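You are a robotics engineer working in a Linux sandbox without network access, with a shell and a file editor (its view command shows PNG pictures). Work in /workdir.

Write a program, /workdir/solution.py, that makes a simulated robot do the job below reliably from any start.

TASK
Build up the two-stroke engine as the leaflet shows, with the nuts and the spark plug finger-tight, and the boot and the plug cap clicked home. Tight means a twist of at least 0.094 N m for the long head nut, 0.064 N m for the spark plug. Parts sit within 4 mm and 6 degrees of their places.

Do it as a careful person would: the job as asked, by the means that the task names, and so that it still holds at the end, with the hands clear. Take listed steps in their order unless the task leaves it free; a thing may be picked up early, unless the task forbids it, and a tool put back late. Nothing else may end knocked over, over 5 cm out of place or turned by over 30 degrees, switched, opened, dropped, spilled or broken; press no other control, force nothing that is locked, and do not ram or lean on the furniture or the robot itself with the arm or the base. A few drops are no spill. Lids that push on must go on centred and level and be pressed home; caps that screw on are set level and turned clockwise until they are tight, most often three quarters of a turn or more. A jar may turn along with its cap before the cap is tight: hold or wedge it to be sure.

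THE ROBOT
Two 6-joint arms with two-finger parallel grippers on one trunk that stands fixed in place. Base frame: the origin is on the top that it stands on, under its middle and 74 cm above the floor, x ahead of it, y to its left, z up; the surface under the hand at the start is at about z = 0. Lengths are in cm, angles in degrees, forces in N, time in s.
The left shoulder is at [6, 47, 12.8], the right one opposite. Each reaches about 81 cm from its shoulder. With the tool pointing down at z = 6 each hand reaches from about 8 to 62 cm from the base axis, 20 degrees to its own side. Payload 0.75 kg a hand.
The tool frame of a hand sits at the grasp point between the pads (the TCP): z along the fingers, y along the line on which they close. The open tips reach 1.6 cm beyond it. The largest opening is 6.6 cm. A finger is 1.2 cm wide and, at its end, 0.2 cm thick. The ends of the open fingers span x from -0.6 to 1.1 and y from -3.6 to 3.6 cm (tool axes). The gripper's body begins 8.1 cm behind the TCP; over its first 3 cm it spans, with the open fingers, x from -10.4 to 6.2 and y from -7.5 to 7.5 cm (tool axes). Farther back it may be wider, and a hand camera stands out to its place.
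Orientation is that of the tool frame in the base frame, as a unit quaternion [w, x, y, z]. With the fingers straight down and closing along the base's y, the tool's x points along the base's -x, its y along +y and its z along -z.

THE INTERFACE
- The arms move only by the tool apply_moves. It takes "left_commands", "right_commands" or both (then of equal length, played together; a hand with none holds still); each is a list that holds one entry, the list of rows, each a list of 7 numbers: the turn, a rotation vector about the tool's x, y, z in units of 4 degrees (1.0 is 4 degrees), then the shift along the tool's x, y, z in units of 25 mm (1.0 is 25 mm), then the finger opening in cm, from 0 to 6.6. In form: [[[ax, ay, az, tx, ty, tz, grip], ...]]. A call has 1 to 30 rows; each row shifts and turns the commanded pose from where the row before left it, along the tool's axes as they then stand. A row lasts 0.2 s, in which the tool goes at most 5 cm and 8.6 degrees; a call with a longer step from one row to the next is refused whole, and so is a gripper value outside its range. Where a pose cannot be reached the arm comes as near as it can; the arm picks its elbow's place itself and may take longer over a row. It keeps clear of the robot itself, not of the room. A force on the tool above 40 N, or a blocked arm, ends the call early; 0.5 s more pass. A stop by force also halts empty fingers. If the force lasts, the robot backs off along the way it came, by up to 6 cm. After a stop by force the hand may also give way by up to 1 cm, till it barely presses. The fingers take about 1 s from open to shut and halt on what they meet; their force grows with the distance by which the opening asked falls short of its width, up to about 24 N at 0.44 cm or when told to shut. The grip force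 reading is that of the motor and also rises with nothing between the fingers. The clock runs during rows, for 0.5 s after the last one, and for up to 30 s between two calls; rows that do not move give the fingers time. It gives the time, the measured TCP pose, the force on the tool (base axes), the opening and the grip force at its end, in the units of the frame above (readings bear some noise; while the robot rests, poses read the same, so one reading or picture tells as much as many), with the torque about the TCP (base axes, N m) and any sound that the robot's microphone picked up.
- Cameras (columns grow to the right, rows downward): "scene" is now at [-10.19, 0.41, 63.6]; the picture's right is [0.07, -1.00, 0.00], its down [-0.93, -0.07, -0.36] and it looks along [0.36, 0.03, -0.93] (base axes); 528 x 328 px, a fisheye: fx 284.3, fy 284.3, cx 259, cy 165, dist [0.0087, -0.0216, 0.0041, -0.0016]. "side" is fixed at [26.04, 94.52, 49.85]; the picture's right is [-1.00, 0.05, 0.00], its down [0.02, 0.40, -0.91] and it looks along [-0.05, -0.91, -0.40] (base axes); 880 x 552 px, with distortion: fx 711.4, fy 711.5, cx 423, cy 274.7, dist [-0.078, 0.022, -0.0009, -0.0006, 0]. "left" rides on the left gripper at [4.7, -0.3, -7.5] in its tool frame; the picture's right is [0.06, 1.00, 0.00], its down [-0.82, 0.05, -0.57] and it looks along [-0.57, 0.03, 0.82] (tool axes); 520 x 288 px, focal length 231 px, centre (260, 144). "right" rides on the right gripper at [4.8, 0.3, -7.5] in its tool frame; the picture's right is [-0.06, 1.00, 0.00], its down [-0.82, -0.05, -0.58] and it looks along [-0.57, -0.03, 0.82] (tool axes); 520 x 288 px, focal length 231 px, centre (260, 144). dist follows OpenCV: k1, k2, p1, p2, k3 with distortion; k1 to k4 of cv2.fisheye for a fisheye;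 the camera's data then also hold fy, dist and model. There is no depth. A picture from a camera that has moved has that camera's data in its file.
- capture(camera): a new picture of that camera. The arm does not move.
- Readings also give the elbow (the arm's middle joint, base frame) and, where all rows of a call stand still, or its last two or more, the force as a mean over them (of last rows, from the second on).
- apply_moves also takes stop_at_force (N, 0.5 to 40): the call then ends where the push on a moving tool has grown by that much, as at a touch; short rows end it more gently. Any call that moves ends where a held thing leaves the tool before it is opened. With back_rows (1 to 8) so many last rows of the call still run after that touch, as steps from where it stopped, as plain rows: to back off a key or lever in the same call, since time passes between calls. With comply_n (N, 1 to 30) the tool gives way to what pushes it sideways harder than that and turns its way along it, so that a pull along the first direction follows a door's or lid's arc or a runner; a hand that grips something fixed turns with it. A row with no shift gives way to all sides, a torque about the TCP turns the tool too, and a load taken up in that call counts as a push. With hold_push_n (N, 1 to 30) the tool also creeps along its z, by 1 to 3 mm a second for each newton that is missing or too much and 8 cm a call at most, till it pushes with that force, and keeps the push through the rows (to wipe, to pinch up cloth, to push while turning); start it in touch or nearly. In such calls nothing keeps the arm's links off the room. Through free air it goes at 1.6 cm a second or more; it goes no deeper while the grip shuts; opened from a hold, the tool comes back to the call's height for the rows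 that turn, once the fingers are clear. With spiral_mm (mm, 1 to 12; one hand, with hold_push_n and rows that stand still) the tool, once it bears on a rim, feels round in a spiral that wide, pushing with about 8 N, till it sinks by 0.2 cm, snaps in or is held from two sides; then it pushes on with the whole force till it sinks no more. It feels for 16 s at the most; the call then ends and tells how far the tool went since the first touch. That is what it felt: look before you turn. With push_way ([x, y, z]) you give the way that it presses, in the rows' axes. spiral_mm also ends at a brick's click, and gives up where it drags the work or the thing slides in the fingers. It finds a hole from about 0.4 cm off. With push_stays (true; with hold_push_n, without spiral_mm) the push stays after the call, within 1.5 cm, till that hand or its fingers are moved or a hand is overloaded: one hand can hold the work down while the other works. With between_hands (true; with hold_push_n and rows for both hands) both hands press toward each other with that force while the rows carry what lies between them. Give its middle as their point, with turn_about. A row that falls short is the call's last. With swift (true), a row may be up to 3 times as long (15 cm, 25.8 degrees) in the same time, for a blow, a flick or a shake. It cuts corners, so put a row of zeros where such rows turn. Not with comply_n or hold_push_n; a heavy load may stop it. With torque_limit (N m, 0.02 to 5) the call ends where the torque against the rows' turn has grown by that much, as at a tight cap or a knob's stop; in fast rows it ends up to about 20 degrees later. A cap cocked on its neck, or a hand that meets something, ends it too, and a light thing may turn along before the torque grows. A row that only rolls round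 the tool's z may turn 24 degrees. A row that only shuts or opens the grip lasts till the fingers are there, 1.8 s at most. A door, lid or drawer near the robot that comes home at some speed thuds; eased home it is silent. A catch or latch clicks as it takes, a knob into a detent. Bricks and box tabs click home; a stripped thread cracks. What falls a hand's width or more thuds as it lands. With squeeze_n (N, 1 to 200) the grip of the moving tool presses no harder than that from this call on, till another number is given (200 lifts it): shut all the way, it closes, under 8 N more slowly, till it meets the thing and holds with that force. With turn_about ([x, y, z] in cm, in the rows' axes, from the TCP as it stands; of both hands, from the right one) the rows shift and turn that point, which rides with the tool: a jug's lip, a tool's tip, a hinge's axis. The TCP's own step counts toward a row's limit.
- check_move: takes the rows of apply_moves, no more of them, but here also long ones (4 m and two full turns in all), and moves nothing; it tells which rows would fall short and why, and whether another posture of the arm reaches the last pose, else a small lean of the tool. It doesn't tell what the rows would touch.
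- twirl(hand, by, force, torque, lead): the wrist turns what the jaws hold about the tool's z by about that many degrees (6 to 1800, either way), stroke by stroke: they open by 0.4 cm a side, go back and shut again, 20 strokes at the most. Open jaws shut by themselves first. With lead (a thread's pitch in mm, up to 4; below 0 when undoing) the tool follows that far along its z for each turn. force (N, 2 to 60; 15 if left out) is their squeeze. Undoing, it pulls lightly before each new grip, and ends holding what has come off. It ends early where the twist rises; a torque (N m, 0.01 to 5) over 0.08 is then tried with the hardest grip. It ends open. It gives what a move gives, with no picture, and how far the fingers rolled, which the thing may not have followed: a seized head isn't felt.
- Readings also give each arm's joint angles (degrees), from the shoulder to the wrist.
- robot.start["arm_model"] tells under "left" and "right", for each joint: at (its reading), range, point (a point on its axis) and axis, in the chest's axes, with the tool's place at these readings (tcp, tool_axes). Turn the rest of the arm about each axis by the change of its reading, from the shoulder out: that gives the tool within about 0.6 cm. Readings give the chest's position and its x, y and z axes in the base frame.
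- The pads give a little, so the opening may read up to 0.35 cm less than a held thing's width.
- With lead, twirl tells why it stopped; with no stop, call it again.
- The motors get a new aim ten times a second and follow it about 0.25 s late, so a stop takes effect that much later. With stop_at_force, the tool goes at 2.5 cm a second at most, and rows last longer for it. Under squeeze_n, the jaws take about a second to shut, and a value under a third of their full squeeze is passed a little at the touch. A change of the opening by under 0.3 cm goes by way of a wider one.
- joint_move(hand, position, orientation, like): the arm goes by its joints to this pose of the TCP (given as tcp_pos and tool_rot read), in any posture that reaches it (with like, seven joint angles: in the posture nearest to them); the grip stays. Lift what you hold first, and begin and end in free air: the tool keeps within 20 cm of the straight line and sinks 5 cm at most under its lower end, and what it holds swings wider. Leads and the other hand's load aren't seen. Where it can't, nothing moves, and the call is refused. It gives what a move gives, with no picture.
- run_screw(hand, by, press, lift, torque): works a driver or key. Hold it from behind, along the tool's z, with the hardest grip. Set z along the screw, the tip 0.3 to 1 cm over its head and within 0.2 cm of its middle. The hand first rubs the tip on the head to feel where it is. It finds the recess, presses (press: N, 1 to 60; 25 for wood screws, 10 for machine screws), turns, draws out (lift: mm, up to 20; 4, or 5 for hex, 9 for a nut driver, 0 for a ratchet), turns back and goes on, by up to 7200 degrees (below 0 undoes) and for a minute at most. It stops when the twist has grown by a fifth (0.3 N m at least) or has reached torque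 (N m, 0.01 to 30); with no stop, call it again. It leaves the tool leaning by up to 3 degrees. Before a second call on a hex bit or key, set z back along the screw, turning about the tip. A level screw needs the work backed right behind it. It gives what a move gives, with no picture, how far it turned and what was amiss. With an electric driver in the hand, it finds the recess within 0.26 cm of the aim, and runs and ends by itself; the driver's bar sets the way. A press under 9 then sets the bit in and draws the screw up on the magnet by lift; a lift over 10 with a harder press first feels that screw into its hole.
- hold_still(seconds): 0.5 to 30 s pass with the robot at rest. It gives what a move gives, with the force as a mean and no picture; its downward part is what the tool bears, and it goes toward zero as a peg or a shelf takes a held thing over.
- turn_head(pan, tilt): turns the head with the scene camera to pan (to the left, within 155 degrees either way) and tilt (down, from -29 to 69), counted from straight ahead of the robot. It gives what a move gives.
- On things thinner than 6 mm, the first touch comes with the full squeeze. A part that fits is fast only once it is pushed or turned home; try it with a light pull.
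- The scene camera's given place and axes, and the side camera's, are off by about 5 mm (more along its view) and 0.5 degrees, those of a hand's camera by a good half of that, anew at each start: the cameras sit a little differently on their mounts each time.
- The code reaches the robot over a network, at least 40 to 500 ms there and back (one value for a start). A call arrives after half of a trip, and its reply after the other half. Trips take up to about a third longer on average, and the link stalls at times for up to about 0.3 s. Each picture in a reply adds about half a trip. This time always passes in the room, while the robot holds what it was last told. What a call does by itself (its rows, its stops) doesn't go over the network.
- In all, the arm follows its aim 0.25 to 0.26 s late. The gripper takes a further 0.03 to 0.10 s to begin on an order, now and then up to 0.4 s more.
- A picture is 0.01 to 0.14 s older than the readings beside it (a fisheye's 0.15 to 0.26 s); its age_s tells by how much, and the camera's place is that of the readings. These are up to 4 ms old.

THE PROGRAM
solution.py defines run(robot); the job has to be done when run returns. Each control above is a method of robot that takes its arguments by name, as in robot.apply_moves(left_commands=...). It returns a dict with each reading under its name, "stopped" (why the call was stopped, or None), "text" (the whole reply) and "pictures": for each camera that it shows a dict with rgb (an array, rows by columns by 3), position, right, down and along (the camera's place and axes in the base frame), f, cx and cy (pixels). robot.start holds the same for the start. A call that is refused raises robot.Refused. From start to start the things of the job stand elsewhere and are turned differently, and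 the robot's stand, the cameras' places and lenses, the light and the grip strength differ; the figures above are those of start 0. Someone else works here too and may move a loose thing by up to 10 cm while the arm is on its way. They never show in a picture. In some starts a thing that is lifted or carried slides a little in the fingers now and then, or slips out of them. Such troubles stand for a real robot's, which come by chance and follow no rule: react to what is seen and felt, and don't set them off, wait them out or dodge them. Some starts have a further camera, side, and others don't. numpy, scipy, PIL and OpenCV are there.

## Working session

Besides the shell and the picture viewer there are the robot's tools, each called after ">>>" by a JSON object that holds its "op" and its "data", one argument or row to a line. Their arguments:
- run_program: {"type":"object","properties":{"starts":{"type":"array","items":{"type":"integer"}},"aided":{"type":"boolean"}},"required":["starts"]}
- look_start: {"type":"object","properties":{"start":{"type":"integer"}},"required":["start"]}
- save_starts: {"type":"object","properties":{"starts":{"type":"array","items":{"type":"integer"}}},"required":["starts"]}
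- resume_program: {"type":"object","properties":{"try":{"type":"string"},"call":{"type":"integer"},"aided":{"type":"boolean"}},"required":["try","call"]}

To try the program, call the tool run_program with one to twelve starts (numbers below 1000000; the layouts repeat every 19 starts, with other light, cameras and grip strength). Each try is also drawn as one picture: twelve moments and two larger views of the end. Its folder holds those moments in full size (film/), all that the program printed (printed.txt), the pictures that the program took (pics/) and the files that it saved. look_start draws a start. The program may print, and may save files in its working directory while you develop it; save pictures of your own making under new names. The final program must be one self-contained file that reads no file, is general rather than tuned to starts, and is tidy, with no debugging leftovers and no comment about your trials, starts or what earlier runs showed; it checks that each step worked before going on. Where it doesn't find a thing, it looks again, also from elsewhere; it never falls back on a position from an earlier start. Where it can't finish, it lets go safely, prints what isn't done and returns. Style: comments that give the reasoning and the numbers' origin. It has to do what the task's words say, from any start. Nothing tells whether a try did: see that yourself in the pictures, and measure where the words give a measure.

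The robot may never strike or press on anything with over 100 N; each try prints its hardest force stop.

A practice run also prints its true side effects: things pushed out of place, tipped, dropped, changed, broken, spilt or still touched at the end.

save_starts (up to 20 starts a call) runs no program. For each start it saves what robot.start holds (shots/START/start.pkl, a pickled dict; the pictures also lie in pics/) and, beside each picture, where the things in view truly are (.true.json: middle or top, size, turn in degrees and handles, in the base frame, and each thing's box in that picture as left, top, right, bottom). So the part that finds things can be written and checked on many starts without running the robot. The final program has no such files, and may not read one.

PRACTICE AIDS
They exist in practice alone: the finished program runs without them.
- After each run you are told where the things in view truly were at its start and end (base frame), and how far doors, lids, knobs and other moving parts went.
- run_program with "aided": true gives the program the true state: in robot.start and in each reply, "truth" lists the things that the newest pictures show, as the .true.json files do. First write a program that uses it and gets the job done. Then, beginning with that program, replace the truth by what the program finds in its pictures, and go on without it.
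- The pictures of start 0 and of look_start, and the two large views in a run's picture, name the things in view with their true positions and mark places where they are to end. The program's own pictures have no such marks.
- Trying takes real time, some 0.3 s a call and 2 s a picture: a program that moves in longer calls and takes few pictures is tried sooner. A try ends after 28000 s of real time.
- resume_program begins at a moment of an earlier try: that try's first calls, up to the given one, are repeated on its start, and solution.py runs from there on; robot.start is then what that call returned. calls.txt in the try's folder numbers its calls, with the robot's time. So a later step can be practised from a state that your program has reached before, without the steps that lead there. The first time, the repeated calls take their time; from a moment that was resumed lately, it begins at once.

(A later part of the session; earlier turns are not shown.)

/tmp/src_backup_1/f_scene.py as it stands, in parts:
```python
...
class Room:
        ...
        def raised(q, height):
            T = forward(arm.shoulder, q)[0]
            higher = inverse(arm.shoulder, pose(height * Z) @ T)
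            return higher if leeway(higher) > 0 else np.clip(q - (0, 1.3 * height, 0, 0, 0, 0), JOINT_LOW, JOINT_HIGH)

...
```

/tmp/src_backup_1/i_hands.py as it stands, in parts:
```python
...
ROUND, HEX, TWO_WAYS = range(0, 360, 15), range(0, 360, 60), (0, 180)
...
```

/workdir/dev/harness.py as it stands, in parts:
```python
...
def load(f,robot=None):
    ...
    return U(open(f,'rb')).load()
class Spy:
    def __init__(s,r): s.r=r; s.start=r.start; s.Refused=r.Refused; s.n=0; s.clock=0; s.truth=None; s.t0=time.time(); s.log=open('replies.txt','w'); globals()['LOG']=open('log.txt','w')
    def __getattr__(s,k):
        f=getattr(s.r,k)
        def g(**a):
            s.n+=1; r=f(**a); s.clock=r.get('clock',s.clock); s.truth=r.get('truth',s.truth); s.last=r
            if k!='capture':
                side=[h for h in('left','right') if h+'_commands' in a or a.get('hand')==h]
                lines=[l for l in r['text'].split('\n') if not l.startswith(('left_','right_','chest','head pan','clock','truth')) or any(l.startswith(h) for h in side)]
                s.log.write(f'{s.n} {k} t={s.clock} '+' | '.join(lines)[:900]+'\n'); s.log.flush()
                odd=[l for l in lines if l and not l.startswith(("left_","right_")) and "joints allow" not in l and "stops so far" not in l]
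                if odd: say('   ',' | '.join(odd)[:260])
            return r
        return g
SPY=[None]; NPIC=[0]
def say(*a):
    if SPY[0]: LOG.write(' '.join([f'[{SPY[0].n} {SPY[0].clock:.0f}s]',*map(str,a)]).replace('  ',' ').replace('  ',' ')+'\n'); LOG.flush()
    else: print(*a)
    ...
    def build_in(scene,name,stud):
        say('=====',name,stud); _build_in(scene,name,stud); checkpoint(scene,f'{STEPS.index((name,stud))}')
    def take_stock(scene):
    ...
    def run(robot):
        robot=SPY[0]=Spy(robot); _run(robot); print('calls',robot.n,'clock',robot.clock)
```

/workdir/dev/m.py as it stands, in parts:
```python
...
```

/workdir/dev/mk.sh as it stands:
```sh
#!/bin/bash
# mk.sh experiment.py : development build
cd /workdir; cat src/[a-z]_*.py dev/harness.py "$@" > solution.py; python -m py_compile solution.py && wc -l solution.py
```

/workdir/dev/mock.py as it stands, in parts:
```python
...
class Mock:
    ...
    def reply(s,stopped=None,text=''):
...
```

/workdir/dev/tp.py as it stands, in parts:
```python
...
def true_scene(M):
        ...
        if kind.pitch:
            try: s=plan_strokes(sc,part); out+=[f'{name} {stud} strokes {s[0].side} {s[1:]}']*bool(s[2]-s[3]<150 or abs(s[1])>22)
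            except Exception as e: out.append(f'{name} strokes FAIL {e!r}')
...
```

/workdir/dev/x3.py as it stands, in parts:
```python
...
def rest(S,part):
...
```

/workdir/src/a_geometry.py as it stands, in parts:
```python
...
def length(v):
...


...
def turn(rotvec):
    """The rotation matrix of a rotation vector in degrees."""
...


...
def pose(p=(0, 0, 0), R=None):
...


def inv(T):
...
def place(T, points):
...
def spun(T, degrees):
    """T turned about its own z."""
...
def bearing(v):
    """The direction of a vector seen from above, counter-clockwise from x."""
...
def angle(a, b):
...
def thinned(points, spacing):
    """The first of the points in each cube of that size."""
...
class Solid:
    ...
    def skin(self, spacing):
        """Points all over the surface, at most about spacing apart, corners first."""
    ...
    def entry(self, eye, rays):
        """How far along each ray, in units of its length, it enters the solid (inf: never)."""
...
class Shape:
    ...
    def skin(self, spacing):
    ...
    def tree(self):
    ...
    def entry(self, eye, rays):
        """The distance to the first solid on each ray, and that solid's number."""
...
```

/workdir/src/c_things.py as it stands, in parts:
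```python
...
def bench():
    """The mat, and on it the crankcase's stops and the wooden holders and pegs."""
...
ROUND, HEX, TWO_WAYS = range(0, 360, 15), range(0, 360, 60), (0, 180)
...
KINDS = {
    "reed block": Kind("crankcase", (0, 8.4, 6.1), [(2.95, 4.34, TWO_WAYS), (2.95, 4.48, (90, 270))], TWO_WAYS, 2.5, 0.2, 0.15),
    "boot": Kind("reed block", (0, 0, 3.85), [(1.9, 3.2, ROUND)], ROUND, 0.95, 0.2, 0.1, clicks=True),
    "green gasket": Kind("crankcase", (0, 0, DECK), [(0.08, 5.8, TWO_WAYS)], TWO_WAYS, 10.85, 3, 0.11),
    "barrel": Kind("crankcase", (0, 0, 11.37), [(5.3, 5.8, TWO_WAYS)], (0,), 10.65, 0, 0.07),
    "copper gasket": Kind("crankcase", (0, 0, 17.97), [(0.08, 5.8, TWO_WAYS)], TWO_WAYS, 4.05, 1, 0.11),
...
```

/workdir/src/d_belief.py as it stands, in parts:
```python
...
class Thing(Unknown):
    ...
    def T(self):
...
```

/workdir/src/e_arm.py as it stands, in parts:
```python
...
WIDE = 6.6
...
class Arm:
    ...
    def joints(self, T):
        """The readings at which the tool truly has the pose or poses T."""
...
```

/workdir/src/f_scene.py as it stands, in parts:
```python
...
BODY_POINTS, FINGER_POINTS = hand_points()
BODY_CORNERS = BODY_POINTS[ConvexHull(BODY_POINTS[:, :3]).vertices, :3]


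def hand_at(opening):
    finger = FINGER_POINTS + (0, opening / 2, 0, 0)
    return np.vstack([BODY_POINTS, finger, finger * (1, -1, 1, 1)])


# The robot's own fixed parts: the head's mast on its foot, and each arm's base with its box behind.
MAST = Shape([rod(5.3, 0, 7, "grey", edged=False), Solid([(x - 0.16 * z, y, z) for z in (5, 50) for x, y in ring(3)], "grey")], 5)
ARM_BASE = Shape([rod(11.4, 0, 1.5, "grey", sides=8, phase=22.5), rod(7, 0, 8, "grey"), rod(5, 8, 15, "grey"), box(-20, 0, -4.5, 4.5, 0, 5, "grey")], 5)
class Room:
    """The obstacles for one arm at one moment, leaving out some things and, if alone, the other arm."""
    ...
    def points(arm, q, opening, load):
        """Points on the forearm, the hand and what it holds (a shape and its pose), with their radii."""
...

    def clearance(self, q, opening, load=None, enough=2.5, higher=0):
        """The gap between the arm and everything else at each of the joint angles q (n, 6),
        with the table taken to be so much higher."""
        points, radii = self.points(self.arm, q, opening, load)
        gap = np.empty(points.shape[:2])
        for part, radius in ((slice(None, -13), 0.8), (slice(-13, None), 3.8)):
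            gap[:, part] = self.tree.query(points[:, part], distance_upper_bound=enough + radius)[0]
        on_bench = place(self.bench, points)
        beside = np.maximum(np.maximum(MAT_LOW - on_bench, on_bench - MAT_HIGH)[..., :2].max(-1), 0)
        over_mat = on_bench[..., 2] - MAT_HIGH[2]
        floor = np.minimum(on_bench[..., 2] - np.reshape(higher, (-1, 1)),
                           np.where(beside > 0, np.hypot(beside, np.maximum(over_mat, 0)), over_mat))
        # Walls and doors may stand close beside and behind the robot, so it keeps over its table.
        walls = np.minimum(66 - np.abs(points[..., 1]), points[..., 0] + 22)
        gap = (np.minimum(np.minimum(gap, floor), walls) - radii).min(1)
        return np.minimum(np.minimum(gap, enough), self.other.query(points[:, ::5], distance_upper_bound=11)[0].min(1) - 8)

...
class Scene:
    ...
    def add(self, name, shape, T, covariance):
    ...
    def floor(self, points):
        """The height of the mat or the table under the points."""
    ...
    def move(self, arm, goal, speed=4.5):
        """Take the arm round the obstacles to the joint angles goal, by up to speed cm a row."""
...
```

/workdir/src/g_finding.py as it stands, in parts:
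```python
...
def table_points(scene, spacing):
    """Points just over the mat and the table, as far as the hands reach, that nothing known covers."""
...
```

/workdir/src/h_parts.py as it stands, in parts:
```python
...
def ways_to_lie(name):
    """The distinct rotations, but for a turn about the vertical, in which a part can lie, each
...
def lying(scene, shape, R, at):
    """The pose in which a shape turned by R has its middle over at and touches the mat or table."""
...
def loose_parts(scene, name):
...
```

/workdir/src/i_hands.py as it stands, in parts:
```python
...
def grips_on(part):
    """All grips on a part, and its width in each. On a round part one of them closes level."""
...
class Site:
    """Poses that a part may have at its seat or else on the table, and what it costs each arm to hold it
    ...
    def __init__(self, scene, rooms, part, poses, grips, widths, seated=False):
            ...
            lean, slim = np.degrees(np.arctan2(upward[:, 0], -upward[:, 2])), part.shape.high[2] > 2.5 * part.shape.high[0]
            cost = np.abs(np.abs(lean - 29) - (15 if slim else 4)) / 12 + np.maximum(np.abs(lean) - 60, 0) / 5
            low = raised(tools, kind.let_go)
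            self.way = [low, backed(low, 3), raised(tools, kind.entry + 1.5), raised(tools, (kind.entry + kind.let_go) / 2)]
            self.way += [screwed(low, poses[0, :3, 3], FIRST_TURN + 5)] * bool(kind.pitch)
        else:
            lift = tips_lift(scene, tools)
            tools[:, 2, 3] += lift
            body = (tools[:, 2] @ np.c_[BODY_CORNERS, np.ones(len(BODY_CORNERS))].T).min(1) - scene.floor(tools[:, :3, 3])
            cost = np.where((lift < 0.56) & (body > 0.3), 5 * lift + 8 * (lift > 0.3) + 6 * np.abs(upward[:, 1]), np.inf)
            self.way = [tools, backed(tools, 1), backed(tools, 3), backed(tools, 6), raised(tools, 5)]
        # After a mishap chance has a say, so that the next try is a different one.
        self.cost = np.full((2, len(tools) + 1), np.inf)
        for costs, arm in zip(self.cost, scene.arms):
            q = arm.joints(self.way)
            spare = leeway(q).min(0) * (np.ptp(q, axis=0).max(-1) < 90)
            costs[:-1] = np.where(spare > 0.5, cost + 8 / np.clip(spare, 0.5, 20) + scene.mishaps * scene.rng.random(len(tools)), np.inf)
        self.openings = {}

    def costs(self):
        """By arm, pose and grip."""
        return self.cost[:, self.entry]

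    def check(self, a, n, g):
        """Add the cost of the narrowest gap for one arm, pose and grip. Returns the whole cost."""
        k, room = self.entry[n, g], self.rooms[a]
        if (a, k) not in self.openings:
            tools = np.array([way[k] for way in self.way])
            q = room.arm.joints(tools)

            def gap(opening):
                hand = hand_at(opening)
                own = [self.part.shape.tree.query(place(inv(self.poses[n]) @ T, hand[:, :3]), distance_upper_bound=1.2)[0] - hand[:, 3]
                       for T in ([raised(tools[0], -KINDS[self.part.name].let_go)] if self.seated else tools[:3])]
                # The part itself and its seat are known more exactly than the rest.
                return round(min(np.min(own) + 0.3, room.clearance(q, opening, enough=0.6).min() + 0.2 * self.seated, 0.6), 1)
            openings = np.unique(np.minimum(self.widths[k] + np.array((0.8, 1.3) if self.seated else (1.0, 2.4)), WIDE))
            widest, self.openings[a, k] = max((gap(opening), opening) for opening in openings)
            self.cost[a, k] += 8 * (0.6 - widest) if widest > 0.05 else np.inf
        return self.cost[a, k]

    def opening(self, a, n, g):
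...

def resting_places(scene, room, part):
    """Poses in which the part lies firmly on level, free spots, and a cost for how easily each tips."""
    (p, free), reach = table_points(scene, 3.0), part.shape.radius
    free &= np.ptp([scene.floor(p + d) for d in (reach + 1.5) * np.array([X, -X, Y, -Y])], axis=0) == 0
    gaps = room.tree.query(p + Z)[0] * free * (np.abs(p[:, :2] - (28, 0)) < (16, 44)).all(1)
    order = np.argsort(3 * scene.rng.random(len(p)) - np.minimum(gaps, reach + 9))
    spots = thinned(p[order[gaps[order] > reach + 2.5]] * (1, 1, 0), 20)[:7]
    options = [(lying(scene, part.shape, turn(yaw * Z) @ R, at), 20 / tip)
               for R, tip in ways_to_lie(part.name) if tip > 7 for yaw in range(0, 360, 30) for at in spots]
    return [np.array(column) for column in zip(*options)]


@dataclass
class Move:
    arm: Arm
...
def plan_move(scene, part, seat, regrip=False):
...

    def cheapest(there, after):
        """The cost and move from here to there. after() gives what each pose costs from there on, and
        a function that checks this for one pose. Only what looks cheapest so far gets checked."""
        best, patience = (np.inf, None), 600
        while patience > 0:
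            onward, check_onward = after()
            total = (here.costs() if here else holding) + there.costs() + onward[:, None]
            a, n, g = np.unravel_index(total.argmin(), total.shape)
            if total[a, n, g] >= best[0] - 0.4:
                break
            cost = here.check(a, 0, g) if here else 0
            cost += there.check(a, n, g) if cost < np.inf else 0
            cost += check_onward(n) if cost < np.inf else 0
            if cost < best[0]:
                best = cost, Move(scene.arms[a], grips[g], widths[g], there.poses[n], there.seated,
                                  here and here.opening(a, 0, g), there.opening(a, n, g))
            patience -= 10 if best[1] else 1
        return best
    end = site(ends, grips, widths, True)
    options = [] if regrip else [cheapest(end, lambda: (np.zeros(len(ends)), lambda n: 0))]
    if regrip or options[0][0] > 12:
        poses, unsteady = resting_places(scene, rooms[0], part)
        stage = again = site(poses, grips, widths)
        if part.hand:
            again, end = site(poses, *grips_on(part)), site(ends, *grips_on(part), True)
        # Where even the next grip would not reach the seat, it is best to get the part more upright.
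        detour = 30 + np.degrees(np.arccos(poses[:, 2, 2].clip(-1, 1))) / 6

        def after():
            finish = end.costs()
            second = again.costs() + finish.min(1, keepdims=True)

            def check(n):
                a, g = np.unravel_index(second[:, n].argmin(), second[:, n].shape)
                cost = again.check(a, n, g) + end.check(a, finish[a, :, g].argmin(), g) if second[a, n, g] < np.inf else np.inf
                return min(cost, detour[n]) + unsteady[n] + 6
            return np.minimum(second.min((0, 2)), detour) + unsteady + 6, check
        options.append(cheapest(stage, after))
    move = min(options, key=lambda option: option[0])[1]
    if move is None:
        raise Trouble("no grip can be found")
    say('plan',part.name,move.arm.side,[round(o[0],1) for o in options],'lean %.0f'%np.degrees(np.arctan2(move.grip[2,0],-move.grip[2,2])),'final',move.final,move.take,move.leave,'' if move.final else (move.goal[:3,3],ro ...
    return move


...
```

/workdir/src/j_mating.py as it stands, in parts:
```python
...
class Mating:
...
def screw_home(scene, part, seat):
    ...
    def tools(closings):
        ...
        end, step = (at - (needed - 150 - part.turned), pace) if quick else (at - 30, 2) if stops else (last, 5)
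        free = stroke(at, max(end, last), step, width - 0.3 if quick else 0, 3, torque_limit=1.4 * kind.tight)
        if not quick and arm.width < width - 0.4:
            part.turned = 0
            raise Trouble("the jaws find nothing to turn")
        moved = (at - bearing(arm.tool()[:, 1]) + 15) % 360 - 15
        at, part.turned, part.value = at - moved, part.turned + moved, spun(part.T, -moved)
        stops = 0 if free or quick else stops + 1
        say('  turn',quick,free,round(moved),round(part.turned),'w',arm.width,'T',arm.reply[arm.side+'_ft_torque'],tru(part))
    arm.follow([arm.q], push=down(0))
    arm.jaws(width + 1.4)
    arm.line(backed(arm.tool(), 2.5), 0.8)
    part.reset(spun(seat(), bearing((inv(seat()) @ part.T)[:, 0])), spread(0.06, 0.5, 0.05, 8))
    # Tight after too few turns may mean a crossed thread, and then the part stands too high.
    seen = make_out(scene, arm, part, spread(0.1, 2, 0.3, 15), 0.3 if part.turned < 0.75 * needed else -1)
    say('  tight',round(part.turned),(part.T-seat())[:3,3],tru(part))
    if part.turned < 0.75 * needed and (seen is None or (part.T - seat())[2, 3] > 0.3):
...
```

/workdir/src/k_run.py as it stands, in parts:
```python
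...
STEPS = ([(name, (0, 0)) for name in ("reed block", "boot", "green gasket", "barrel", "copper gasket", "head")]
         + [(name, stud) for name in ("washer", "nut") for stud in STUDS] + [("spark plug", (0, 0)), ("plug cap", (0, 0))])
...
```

```bash
cd /workdir; cat > dev/t5.py <<'EOF'
import sys; args=sys.argv[1:]; sys.argv=['x']; __name__='x'
exec(open('/workdir/dev/tp.py').read())
def setup(n,idx):
    M=Mock(n,0,render=False); sc=true_scene(M)
    for i,(name,stud) in enumerate(STEPS):
        kind=KINDS[name]; base=next(t for t in sc.things if t.name==kind.on); seat=pose(place(base.T,np.add(kind.seat,(*stud,0))),M.E[:3,:3]); part=loose_parts(sc,name)[0]
        if i==idx: return M,sc,part,seat
        part.value=seat; part.built_in=True
def table(sc,part,seat,sel=None):
    kind=KINDS[part.name]; rooms=[Room(sc,a,[part],True) for a in sc.arms]; grips,widths=grips_on(part)
    ends=np.array([spun(seat,y) for y in (ROUND if kind.pitch else kind.turns)])
    here=Site(sc,rooms,part,part.T[None],grips,widths); end=Site(sc,rooms,part,ends,grips,widths,True)
    print(part.name,part.middle,'yaw',bearing(part.T[:,0]),'axis',part.T[:3,2],'engine',sc.bench.T[:3,3],'errors',[a.errors.value for a in sc.arms])
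    for a in (0,1):
        for g in range(len(grips)):
            c=here.costs()[a,0,g]
            lean=np.degrees(np.arctan2(grips[g][2,0],-grips[g][2,2]))
            if c<np.inf and round(lean)%10==0:
                c2=here.check(a,0,g); e=end.costs()[a,:,g]; 
                if c2<np.inf or not sel: print(a,g//72,round(lean),'here %.1f %.1f'%(c,c2),'end %.1f'%e.min(),'%.1f'%(min([end.check(a,n,g) for n in np.argsort(e)[:6] if e[n]<np.inf] or [np.inf])),end=' || ')
    print()
if args:
  for a in args:
    n,i,*sel=map(int,a.split(':')); table(*setup(n,i)[1:],sel)
EOF
python dev/t5.py 0:5 1:3
```

```text
head [ 33.9 -17.1   2.3] yaw -178.00000000000003 axis [0.29 0.01 0.96] engine [19.5  1.5  0. ] errors [array([ 1.7 ,  1.23, -0.91, -1.65, -0.81,  0.05]), array([-0.6 ,  0.29, -1.31, -0.27, -0.21,  0.7 ])]
0 0 50 here 2.5 inf end 1.9 1.9 || 0 1 -60 here 2.4 inf end 7.7 7.7 || 0 1 -50 here 2.6 inf end 6.7 6.7 || 1 0 -60 here 2.2 inf end 7.9 7.9 || 1 0 -50 here 2.2 inf end 6.7 6.7 || 1 0 -40 here 2.2 inf end 5.8 5.8 || 1 0 -30 here 2.2 inf end 5.0 5.0 || 1 0 -20 here 2.2 inf end 4.2 4.2 || 1 0 -10 here 2.2 inf end 3.3 3.3 || 1 0 0 here 2.2 inf end 4.2 4.2 || 1 0 10 here 2.2 inf end 2.6 2.6 || 1 0 20 here 2.2 inf end 1.4 1.4 || 1 0 30 here 2.6 inf end 0.9 0.9 || 1 1 -40 here 10.7 inf end 5.8 5.8 || 1 1 -30 here 2.5 inf end 5.0 5.0 || 1 1 -20 here 2.2 inf end 4.2 4.2 || 1 1 -10 here 2.2 inf end 3.3 3.3 || 1 1 0 here 2.2 inf end 4.2 4.2 || 1 1 10 here 2.2 inf end 2.6 2.6 || 1 1 20 here 2.2 inf end 1.4 1.4 || 1 1 30 here 2.2 inf end 0.9 0.9 || 1 1 40 here 2.2 inf end 1.0 1.0 || 1 1 50 here 2.2 inf end 1.9 1.9 || 
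barrel [44.7  17.    4.01] yaw -178.00000000000003 axis [0.26 0.01 0.97] engine [29.5  1.5  0. ] errors [array([-0.7 ,  0.76,  0.47,  0.38,  0.04,  0.71]), array([ 0.28,  0.28,  2.75, -1.45, -0.49,  2.66])]
0 0 0 here 2.0 2.8 end inf inf || 0 0 10 here 2.0 2.8 end inf inf || 0 0 20 here 2.0 2.8 end inf inf || 0 0 30 here 2.0 2.8 end inf inf || 0 0 40 here 2.0 2.8 end inf inf || 0 0 50 here 2.0 2.8 end inf inf || 0 0 60 here 2.0 2.8 end inf inf || 0 1 -60 here 2.0 3.6 end inf inf || 0 1 -50 here 2.0 2.8 end inf inf || 0 1 -40 here 2.0 2.8 end inf inf || 0 1 -30 here 2.0 2.8 end inf inf || 0 1 -20 here 2.0 2.8 end inf inf || 0 1 -10 here 2.0 2.8 end inf inf || 0 1 0 here 2.1 2.9 end inf inf || 
```

```bash
cd /workdir; cat > dev/t6.py <<'EOF'
import sys; a6=sys.argv[1:]; sys.argv=['x']
exec(open('/workdir/dev/t5.py').read())
def why(sc,part,seat,top=8):
    rooms=[Room(sc,a,[part],True) for a in sc.arms]; grips,widths=grips_on(part); here=Site(sc,rooms,part,part.T[None],grips,widths); out=[]
    print(part.name,part.middle,'yaw',bearing(part.T[:,0]),'axis',part.T[:3,2],'engine',sc.bench.T[:3,3],[(t.name,t.middle) for t in sc.things[3:] if t is not part and length(t.middle-part.middle)<13 and not t.built_in])
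    for a in (0,1):
        for g in range(len(grips)):
            if here.costs()[a,0,g]<np.inf:
                k=here.entry[0,g]; tools=np.array([w[k] for w in here.way]); q=rooms[a].arm.joints(tools); o=min(widths[g]+1,WIDE); hand=hand_at(o)
                own=[(part.shape.tree.query(place(inv(part.T)@T,hand[:,:3]))[0]-hand[:,3]).min() for T in tools[:3]]
                c=rooms[a].clearance(q,o,enough=.6); pts,r=Room.points(rooms[a].arm,q,o,None); i=c.argmin(); d=rooms[a].tree.query(pts[i])[0]-r
                out.append((min(c.min(),min(own)+.3),a,g//72,round(np.degrees(np.arctan2(grips[g][2,0],-grips[g][2,2]))),np.array(own),c,round(d.min(),2),pts[i][d.argmin()],place(inv(tools[i]),pts[i][d.argmin()])))
    for o in sorted(out,key=lambda o:-o[0])[:top]: print('  %.2f'%o[0],*o[1:])
for a in a6:
    n,i=map(int,a.split(':')); why(*setup(n,i)[1:])
EOF
python dev/t6.py 0:5 2:10 2:11 2:12 2:13 | grep -A8 -E "^head|^nut \[10"
```

```text
head [ 33.9 -17.1   2.3] yaw -178.00000000000003 axis [0.29 0.01 0.96] engine [19.5  1.5  0. ] [('nut', array([29.7 , -5.3 ,  2.04])), ('spark plug', array([ 27.5 , -22.  ,   4.23]))]
  -0.09 1 0 10 [0.31 0.27 0.55] [-0.09  0.26  0.6   0.6   0.6 ] -0.09 [ 43.45 -13.81   7.88] [-1.02 -7.6  -7.9 ]
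  -0.09 1 0 5 [0.31 0.3  0.58] [-0.09  0.23  0.6   0.6   0.6 ] -0.09 [ 43.73 -17.68   8.36] [ 2.1 -7.6 -7.9]
  -0.12 1 0 0 [0.31 0.32 0.63] [-0.12  0.19  0.6   0.6   0.6 ] -0.12 [ 43.72 -18.48   8.25] [ 2.1 -7.6 -7.9]
  -0.16 1 1 -15 [0.32 0.24 0.52] [-0.16  0.14  0.6   0.6   0.6 ] -0.16 [ 43.47 -14.25   7.91] [ 0.54  7.6  -7.9 ]
  -0.17 1 1 -10 [0.32 0.27 0.55] [-0.17  0.22  0.6   0.6   0.6 ] -0.17 [ 43.55 -15.02   8.09] [ 0.54  7.6  -7.9 ]
  -0.17 1 0 -60 [0.33 0.16 0.09] [-0.17 -0.02  0.6   0.6   0.6 ] -0.17 [ 40.14 -22.85   1.52] [ 2.   -6.   -4.75]
  -0.19 1 0 -5 [0.31 0.3  0.63] [-0.19  0.16  0.6   0.6   0.6 ] -0.19 [ 43.7  -19.27   8.07] [ 2.1 -7.6 -7.9]
  -0.20 1 1 -5 [0.32 0.3  0.58] [-0.2   0.19  0.6   0.6   0.6 ] -0.2 [ 43.76 -18.14   8.4 ] [-1.8  7.6 -7.9]
nut [10.1   1.3   2.04] yaw -161.0 axis [0. 0. 1.] engine [19.5  1.5  0. ] []
  -0.02 0 6 35 [0.39 0.4  1.4 ] [-0.02  0.21  0.6   0.6   0.46] -0.02 [11.36  1.92  1.39] [-0.11 -1.39  1.6 ]
  -0.02 0 9 -60 [0.39 0.38 1.34] [-0.02  0.6   0.6   0.6   0.6 ] -0.02 [11.44  2.25  1.57] [0.98 1.58 1.02]
  -0.02 0 9 -55 [0.39 0.39 1.34] [-0.02  0.6   0.6   0.6   0.6 ] -0.02 [11.48  2.12  1.53] [0.95 1.58 1.2 ]
  -0.04 0 9 -45 [0.39 0.39 1.36] [-0.04  0.4   0.6   0.6   0.6 ] -0.04 [11.46  2.19  1.6 ] [0.95 1.58 1.2 ]
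  -0.04 0 6 45 [0.38 0.41 1.36] [-0.04  0.52  0.6   0.6   0.6 ] -0.04 [11.44  2.23  1.55] [-0.25 -1.57  1.21]
  -0.05 0 9 -50 [0.38 0.39 1.35] [-0.05  0.59  0.6   0.6   0.6 ] -0.05 [11.47  2.16  1.56] [0.95 1.58 1.2 ]
  -0.10 0 9 -35 [0.41 0.38 1.4 ] [-0.1   0.01  0.6   0.6   0.14] -0.1 [13.59  3.28  8.08] [-2.5   3.95 -4.2 ]
  -0.19 0 6 30 [0.39 0.4  1.42] [-0.05  0.03  0.48  0.6  -0.19] -0.19 [16.29  6.67 15.74] [ 2.1 -7.6 -7.9]
```

```bash
cd /workdir; python - <<'EOF'
s=open('src/i_hands.py').read()
old=s[s.index("            def gap(opening):"):s.index("        return self.cost[a, k]\n")]
new='''            def gap(opening, slim):
                hand = hand_at(opening)
                own = [self.part.shape.tree.query(place(inv(self.poses[n]) @ T, hand[:, :3]), distance_upper_bound=1.2)[0] - slim * hand[:, 3]
                       for T in ([raised(tools[0], -KINDS[self.part.name].let_go)] if self.seated else tools[:3])]
                # The part itself and its seat are known more exactly than the rest.
                return round(min(np.min(own) + 0.3, room.clearance(q, opening, enough=0.6, slim=slim).min() + 0.2 * self.seated, 0.6), 1)
            openings = np.unique(np.minimum(self.widths[k] + np.array((0.8, 1.3) if self.seated else (0.7, 1.2, 2.4)), WIDE))
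            # In a tight spot the hand may do with less than its usual allowance, at a price.
            for slim, price in ((1, 0), (0.4, 10)):
                widest, self.openings[a, k] = max((gap(opening, slim), opening) for opening in openings)
                if widest > 0.05:
                    break
            self.cost[a, k] += price + 8 * (0.6 - widest) if widest > 0.05 else np.inf
'''
s=s.replace(old,new)
old=s[s.index("def resting_places"):s.index("@dataclass\nclass Move")]
new='''def resting_places(scene, room, part):
    """Poses in which the part lies firmly on level, free spots, and a cost for how easily each tips."""
    (p, free), foot = table_points(scene, 2.0), min(part.shape.radius + 1, 5)
    free &= np.ptp([scene.floor(p + d) for d in foot * np.array([X, -X, Y, -Y])], axis=0) == 0
    gaps = room.tree.query(p + Z)[0] * free * (np.abs(p[:, :2] - (30, 0)) < (18, 48)).all(1)
    order = np.argsort(3 * scene.rng.random(len(p)) - np.minimum(gaps, foot + 8))
    spots = thinned(p[order[gaps[order] > foot]] * (1, 1, 0), 18)[:9]
    options = [(lying(scene, part.shape, turn(yaw * Z) @ R, at), 20 / tip)
               for R, tip in ways_to_lie(part.name) if tip > 7 for yaw in range(0, 360, 30) for at in spots]
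    options = [(T, cost) for T, cost in options if room.tree.query(place(T, part.shape.skin(1.0)))[0].min() > 1.2]
    return np.reshape([T for T, _ in options], (-1, 4, 4)), np.array([cost for _, cost in options])


'''
s=s.replace(old,new)
s=s.replace('''    if regrip or options[0][0] > 12:
        poses, unsteady = resting_places(scene, rooms[0], part)
''','''    poses, unsteady = resting_places(scene, rooms[0], part) if regrip or options[0][0] > 12 else ((), ())
    if len(poses):
''')
s=s.replace("move = min(options, key=lambda option: option[0])[1]","move = min(options, key=lambda option: option[0], default=(0, None))[1]")
s=s.replace("patience -= 10 if best[1] else 1","patience -= 4 if best[1] else 1")
open('src/i_hands.py','w').write(s)
s=open('src/f_scene.py').read()
s=s.replace('''enough=2.5, higher=0):
        """The gap between the arm and everything else at each of the joint angles q (n, 6),
        with the table taken to be so much higher."""''','''enough=2.5, higher=0, slim=1):
        """The gap between the arm and everything else at each of the joint angles q (n, 6),
        with the table taken to be so much higher, and the points' radii scaled by slim."""''')
s=s.replace("walls) - radii).min(1)","walls) - np.where(radii < 1, slim, 1) * radii).min(1)")
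open('src/f_scene.py','w').write(s)
EOF
sed -i "s/out+=\[f'{name} {stud} strokes {s\[0\].side} {s\[1:\]}'\]\*bool(s\[2\]-s\[3\]<150 or abs(s\[1\])>22)/out+=[f'{name} {stud} strokes {s[0].side} {s[1]} {s[2]-s[3]}']*bool(s[2]-s[3]<120 or abs(s[1])>30)/" dev/tp.py
dev/mk.sh; (python dev/tp.py 0,1,2,3,4,5,6,7,8,9 1 > /tmp/a.txt 2>&1 &); python dev/tp.py 10,11,12,13,14,15,16,17,18 1 > /tmp/b.txt 2>&1; sleep 45; cat /tmp/a.txt /tmp/b.txt | tr -d '\n' | sed 's/layout/\nlayout/g; s/   */ /g'
```

```text
2293 solution.py

layout 0 59s head at [ 33.9 -17.1 2.3] tilt 17 right [16.3, 26.5] lean 25 final True 
layout 1 57s reed block at [27. 49.9 2.36] tilt 136 left [17.0, 8.1] lean -90 final False (array([46. , 47.85, 0.15]), 50) barrel at [44.7 17. 4.01] tilt 15 left [inf, 10.4] lean 15 final False (array([36. , 20.8, 0.9]), 0)
layout 2 71s nut at [10.1 1.3 2.04] tilt 0 left [14.1, 24.0] lean 15 final True 
layout 3 35s
layout 4 39s
layout 5 46s
layout 6 39s
layout 7 44s
layout 8 35s
layout 10 53s spark plug at [ 12.5 -13.5 0.77] tilt 96 right [14.4, 13.6] lean -65 final False (array([ 46., -46., 0.]), 0)
layout 11 27s
layout 12 41s
layout 13 39s nut at [20.6 -9.1 0.75] tilt 90 right [14.0, 72.8] lean 85 final True spark plug at [ 54.7 -22.8 0.85] tilt 95 right [22.8, inf] lean -90 final True 
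layout 14 33s head at [ 46.1 -23.2 2.3] tilt 0 right [11.7] lean -35 final True 
layout 15 33s
layout 16 57s reed block at [42.4 3.8 2.11] tilt 72 left [9.4] lean 60 final True 
layout 17 53s reed block at [51.4 9. 2.11] tilt 72 left [18.5, 11.4] lean -90 final False (array([34. , 47.85, 0.15]), 50)
layout 18 50s
```

```bash
cd /workdir; python - <<'EOF'
s=open('src/i_hands.py').read()
s=s.replace('''            body = (tools[:, 2] @ np.c_[BODY_CORNERS, np.ones(len(BODY_CORNERS))].T).min(1) - scene.floor(tools[:, :3, 3])
            cost = np.where((lift < 0.56) & (body > 0.3), 5 * lift''','''            over_floor = (tools[:, 2, :3] @ HAND_CORNERS[:, :3].T - HAND_CORNERS[:, 3]).min(1) + tools[:, 2, 3] - scene.floor(tools[:, :3, 3])
            cost = np.where((lift < 0.56) & (over_floor > -0.1), 5 * lift''')
old=s[s.index("        def after():"):s.index("        options.append(cheapest(stage, after))")]
new='''        def after():
            return np.minimum((again.costs() + end.costs().min(1, keepdims=True)).min((0, 2)), detour) + unsteady + 6

        def check_after(n):
            for _ in range(12):
                finish = end.costs()
                second = again.costs(n) + finish.min(1)
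                a, g = np.unravel_index(second.argmin(), second.shape)
                cost = again.check(a, n, g) + end.check(a, finish[a, :, g].argmin(), g) if second[a, g] < detour[n] else np.inf
                if cost < second[a, g] + 3 or second[a, g] >= detour[n]:
                    break
            return min(cost, detour[n]) + unsteady[n] + 6
'''
s=s.replace(old,new)
s=s.replace("options.append(cheapest(stage, after))","options.append(cheapest(stage, after, check_after))")
s=s.replace('''    def cheapest(there, after):
        """The cost and move from here to there. after() gives what each pose costs from there on, and
        a function that checks this for one pose. Only what looks cheapest so far gets checked."""''','''    def cheapest(there, after, check_after):
        """The cost and move from here to there. after() gives what each pose costs from there on, and
        check_after checks this for one pose. Only what looks cheapest so far gets checked."""''')
s=s.replace('''            onward, check_onward = after()
            total = (here.costs() if here else holding) + there.costs() + onward[:, None]
''','''            total = (here.costs() if here else holding) + there.costs() + after()[:, None]
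''')
s=s.replace("cost += check_onward(n) if","cost += check_after(n) if")
s=s.replace("cheapest(end, lambda: (np.zeros(len(ends)), lambda n: 0))","cheapest(end, lambda: np.zeros(len(ends)), lambda n: 0)")
s=s.replace('''    def costs(self):
        """By arm, pose and grip."""
        return self.cost[:, self.entry]''','''    def costs(self, n=slice(None)):
        """By arm, pose and grip."""
        return self.cost[:, self.entry[n]]''')
s=s.replace("patience -= 4 if best[1] else 1","patience -= 8 if best[1] else 1")
open('src/i_hands.py','w').write(s)
s=open('src/f_scene.py').read()
s=s.replace("BODY_CORNERS = BODY_POINTS[ConvexHull(BODY_POINTS[:, :3]).vertices, :3]\n","")
s=s.replace('''    return np.vstack([BODY_POINTS, finger, finger * (1, -1, 1, 1)])

''','''    return np.vstack([BODY_POINTS, finger, finger * (1, -1, 1, 1)])


HAND_CORNERS = hand_at(2)[ConvexHull(hand_at(2)[:, :3]).vertices]
''')
open('src/f_scene.py','w').write(s)
EOF
dev/mk.sh; (python dev/tp.py 1,2,9 2 > /tmp/a.txt 2>&1 &); python dev/tp.py 10,13,17 2 > /tmp/b.txt 2>&1; sleep 25; cat /tmp/a.txt /tmp/b.txt | tr -d '\n' | sed 's/layout/\nlayout/g; s/   */ /g'
```

```text
2296 solution.py

layout 1 42s reed block at [27. 49.9 2.36] tilt 136 left [17.0, 8.1] lean -90 final False (array([46. , 47.85, 0.15]), 50) barrel at [44.7 17. 4.01] tilt 15 left [inf, 10.4] lean 15 final False (array([36. , 20.8, 0.9]), 0)
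layout 2 58s nut at [10.1 1.3 2.04] tilt 0 left [14.1, 24.0] lean 15 final True 
layout 9 29s
layout 10 37s spark plug at [ 12.5 -13.5 0.77] tilt 96 right [14.4, 13.6] lean -65 final False (array([ 46., -46., 0.]), 0)
layout 13 36s nut at [20.6 -9.1 0.75] tilt 90 right [14.0, 72.8] lean 85 final True spark plug at [ 54.7 -22.8 0.85] tilt 95 right [22.4, inf] lean -90 final True 
layout 17 34s reed block at [51.4 9. 2.11] tilt 72 left [18.5, 11.4] lean -90 final False (array([34. , 47.85, 0.15]), 50)
```

```bash
cd /workdir; cat > dev/t7.py <<'EOF'
import sys; sys.argv=['x']
exec(open('/workdir/dev/t5.py').read())
for i in range(10,14):
    M,sc,part,seat=setup(13,i)
    if part.T[2,2]<.5: break
print([(angle(R[:,2],Z).round(),round(t)) for R,t in ways_to_lie('nut')],[(angle(R[:,2],Z).round(),round(t)) for R,t in ways_to_lie('spark plug')],[(angle(R[:,2],Z).round(),round(t)) for R,t in ways_to_lie('plug cap')],[(angle(R[:,2],Z).round(),round(t)) for R,t in ways_to_lie('boot')])
table(sc,part,seat,1)
rooms=[Room(sc,a,[part],True) for a in sc.arms]
poses,un=resting_places(sc,rooms[0],part); print(len(poses),Counter(np.round(poses[:,2,2],1)))
EOF
python dev/t7.py
```

```text
[(np.float64(0.0), 30), (np.float64(90.0), 30), (np.float64(180.0), 27)] [(np.float64(0.0), 13), (np.float64(180.0), 4), (np.float64(95.0), 4)] [(np.float64(0.0), 19), (np.float64(90.0), 8), (np.float64(180.0), 5)] [(np.float64(0.0), 48), (np.float64(180.0), 42), (np.float64(92.0), 8)]
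nut [20.6  -9.1   0.75] yaw 44.99999999999999 axis [ 1. -0.  0.] engine [34.5  6.5  0. ] errors [array([ 2.38,  0.04, -0.67,  0.75,  0.56, -0.46]), array([-1.92,  0.45,  1.38,  0.29, -0.48, -1.05])]
0 1 -130 here 1.0 5.0 end inf inf || 0 1 -120 here 0.8 4.8 end inf inf || 0 1 -110 here 0.6 4.6 end inf inf || 0 1 -100 here 0.8 4.0 end 17.9 31.9 || 0 4 90 here 3.3 6.5 end 10.2 24.2 || 0 4 100 here 0.7 3.9 end 13.1 27.1 || 0 4 110 here 0.5 4.5 end inf inf || 0 4 120 here 0.8 4.8 end inf inf || 0 4 130 here 1.0 5.0 end inf inf || 1 1 -140 here 0.8 4.8 end inf inf || 1 1 -130 here 0.8 4.8 end inf inf || 1 1 -120 here 0.6 4.6 end inf inf || 1 1 -110 here 0.4 4.4 end inf inf || 1 1 -100 here 0.4 3.6 end 18.1 19.3 || 1 1 -90 here 0.4 4.4 end 15.1 15.1 || 1 4 80 here 0.4 14.4 end 7.5 7.5 || 1 4 90 here 0.4 3.6 end 10.2 13.4 || 1 4 100 here 0.4 3.6 end 13.1 16.8 || 1 4 110 here 0.4 4.4 end inf inf || 1 4 120 here 0.6 4.6 end inf inf || 1 4 130 here 0.8 4.8 end inf inf || 
324 Counter({np.float64(1.0): 108, np.float64(0.0): 108, np.float64(-1.0): 108})
```

```bash
cd /workdir; python - <<'EOF'
s=open('src/i_hands.py').read()
s=s.replace('''    options = [(lying(scene, part.shape, turn(yaw * Z) @ R, at), 20 / tip)
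               for R, tip in ways_to_lie(part.name) if tip > 7 for yaw in range(0, 360, 30) for at in spots]
''','''    # Of the sides that look the same, the one that is away from the hand comes to lie below.
    below = part.value[2, :3] if part.hand else -part.T[2, :3]
    ways = [(min((R @ turn(yaw * Z) for yaw in KINDS[part.name].turns), key=lambda R: R[2] @ below), tip)
            for R, tip in ways_to_lie(part.name) if tip > 7 and R[2, 2] > -0.9]
    options = [(lying(scene, part.shape, turn(yaw * Z) @ R, at), 20 / tip) for R, tip in ways for yaw in range(0, 360, 30) for at in spots]
''')
open('src/i_hands.py','w').write(s)
EOF
dev/mk.sh; (python dev/tp.py 1,17 2 > /tmp/a.txt 2>&1 &); python dev/tp.py 13,10 2 > /tmp/b.txt 2>&1; sleep 10; cat /tmp/a.txt /tmp/b.txt | tr -d '\n' | sed 's/layout/\nlayout/g; s/   */ /g'
```

```text
2299 solution.py

layout 1 43s reed block at [27. 49.9 2.36] tilt 136 left [17.0, 8.1] lean -90 final False (array([46. , 47.85, 0.15]), 50) barrel at [44.7 17. 4.01] tilt 15 left [inf, 10.4] lean 15 final False (array([38. , 20.8, 0.9]), 0)
layout 17 32s reed block at [51.4 9. 2.11] tilt 72 left [18.5, 11.4] lean -90 final False (array([34. , 47.85, 0.15]), 50)
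layout 13 33s nut at [20.6 -9.1 0.75] tilt 90 right [14.0, inf] lean 85 final True spark plug at [ 54.7 -22.8 0.85] tilt 95 right [22.4, inf] lean -90 final True 
layout 10 36s spark plug at [ 12.5 -13.5 0.77] tilt 96 right [14.4, 13.6] lean -65 final False (array([ 46., -46., 0.]), 0)
```

```bash
cd /workdir; python - <<'EOF'
s=open('src/i_hands.py').read()
s=s.replace('''    below = part.value[2, :3] if part.hand else -part.T[2, :3]
    ways = [(min((R @ turn(yaw * Z) for yaw in KINDS[part.name].turns), key=lambda R: R[2] @ below), tip)
''','''    below, turns = part.value[2, :3] if part.hand else -part.T[2, :3], KINDS[part.name].turns
    ways = [(min((R @ turn(yaw * Z) for yaw in (ROUND if turns is HEX else turns)), key=lambda R: R[2] @ below), tip)
''')
open('src/i_hands.py','w').write(s)
import json,glob
for n in (3,13):
    for f in glob.glob(f'shots/{n}/pics/*scene*.true.json'):
        print([(t['centre'],t['yaw'],t['tilt']) for t in json.load(open(f))['things'] if 'nut' in t['name']])
EOF
dev/mk.sh; python dev/tp.py 13 2 | tr -d '\n' | sed 's/   */ /g'
```

```text
[([31.0, -34.3, 2.1], 75.0, 0), ([17.0, -32.5, 1.2], -120.0, 0), ([50.3, -16.7, 0.7], 89.0, 90), ([6.5, -29.1, 1.2], -124.0, 0)]
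[([5.9, -18.7, 1.2], 141.0, 0), ([20.9, -12.5, 1.2], 126.0, 0), ([20.6, -9.1, 0.7], -90.0, 90), ([44.5, -22.0, 2.1], -62.0, 0)]
2299 solution.py
layout 13 54s nut at [20.6 -9.1 0.75] tilt 90 right [14.0, 19.3] lean 85 final True spark plug at [ 54.7 -22.8 0.85] tilt 95 right [22.4, inf] lean -90 final True 
```

```bash
cd /workdir; python - <<'EOF'
s=open('dev/harness.py').read()
s=s.replace("class Spy:","class TimeUp(BaseException): pass\nREAL_LIMIT=80*60\nclass Spy:")
s=s.replace("            s.n+=1; r=f(**a);","            if time.time()-s.t0>REAL_LIMIT: raise TimeUp\n            s.n+=1; r=f(**a);")
s=s.replace("robot=SPY[0]=Spy(robot); _run(robot); print('calls',robot.n,'clock',robot.clock)","""robot=SPY[0]=Spy(robot)
        try: _run(robot)
        except TimeUp: print('TIME UP')
        import resource; print('calls',robot.n,'clock',robot.clock,'real',round(time.time()-robot.t0),'cpu',round(time.process_time()),'MB',resource.getrusage(0).ru_maxrss//1000)""")
s=s.replace("f'[{SPY[0].n} {SPY[0].clock:.0f}s]'","f'[{SPY[0].n} {SPY[0].clock:.0f}s]'")
s=s.replace("say('=====',name,stud);","say('=====',name,stud,'real',round(time.time()-SPY[0].t0));")
open('dev/harness.py','w').write(s)
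s=open('src/i_hands.py').read()
s=s.replace("[round(o[0],1) for o in options]","np.array([o[0] for o in options])").replace("move.take,move.leave,''","np.array([move.take or 0,move.leave]),''")
open('src/i_hands.py','w').write(s)
s=open('src/j_mating.py').read()
s=s.replace("'T',arm.reply[arm.side+'_ft_torque']","'T',np.array(arm.reply[arm.side+'_ft_torque'])")
open('src/j_mating.py','w').write(s)
EOF
dev/mk.sh
nohup sh -c 'for i in $(seq 100); do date; free -m | sed -n 2p; ps -eo pcpu,rss,cmd --sort=-rss | head -4 | cut -c1-100; sleep 60; done' > /tmp/top.txt 2>&1 &
nohup nice -n 19 python dev/m.py 1,0,2,13,17,7,11,16,6,14 3 'M.slide=.04; M.slip=.006' > /tmp/mock_a.txt 2>&1 &
sleep 1; echo ok
```

```text
2305 solution.py
ok
```

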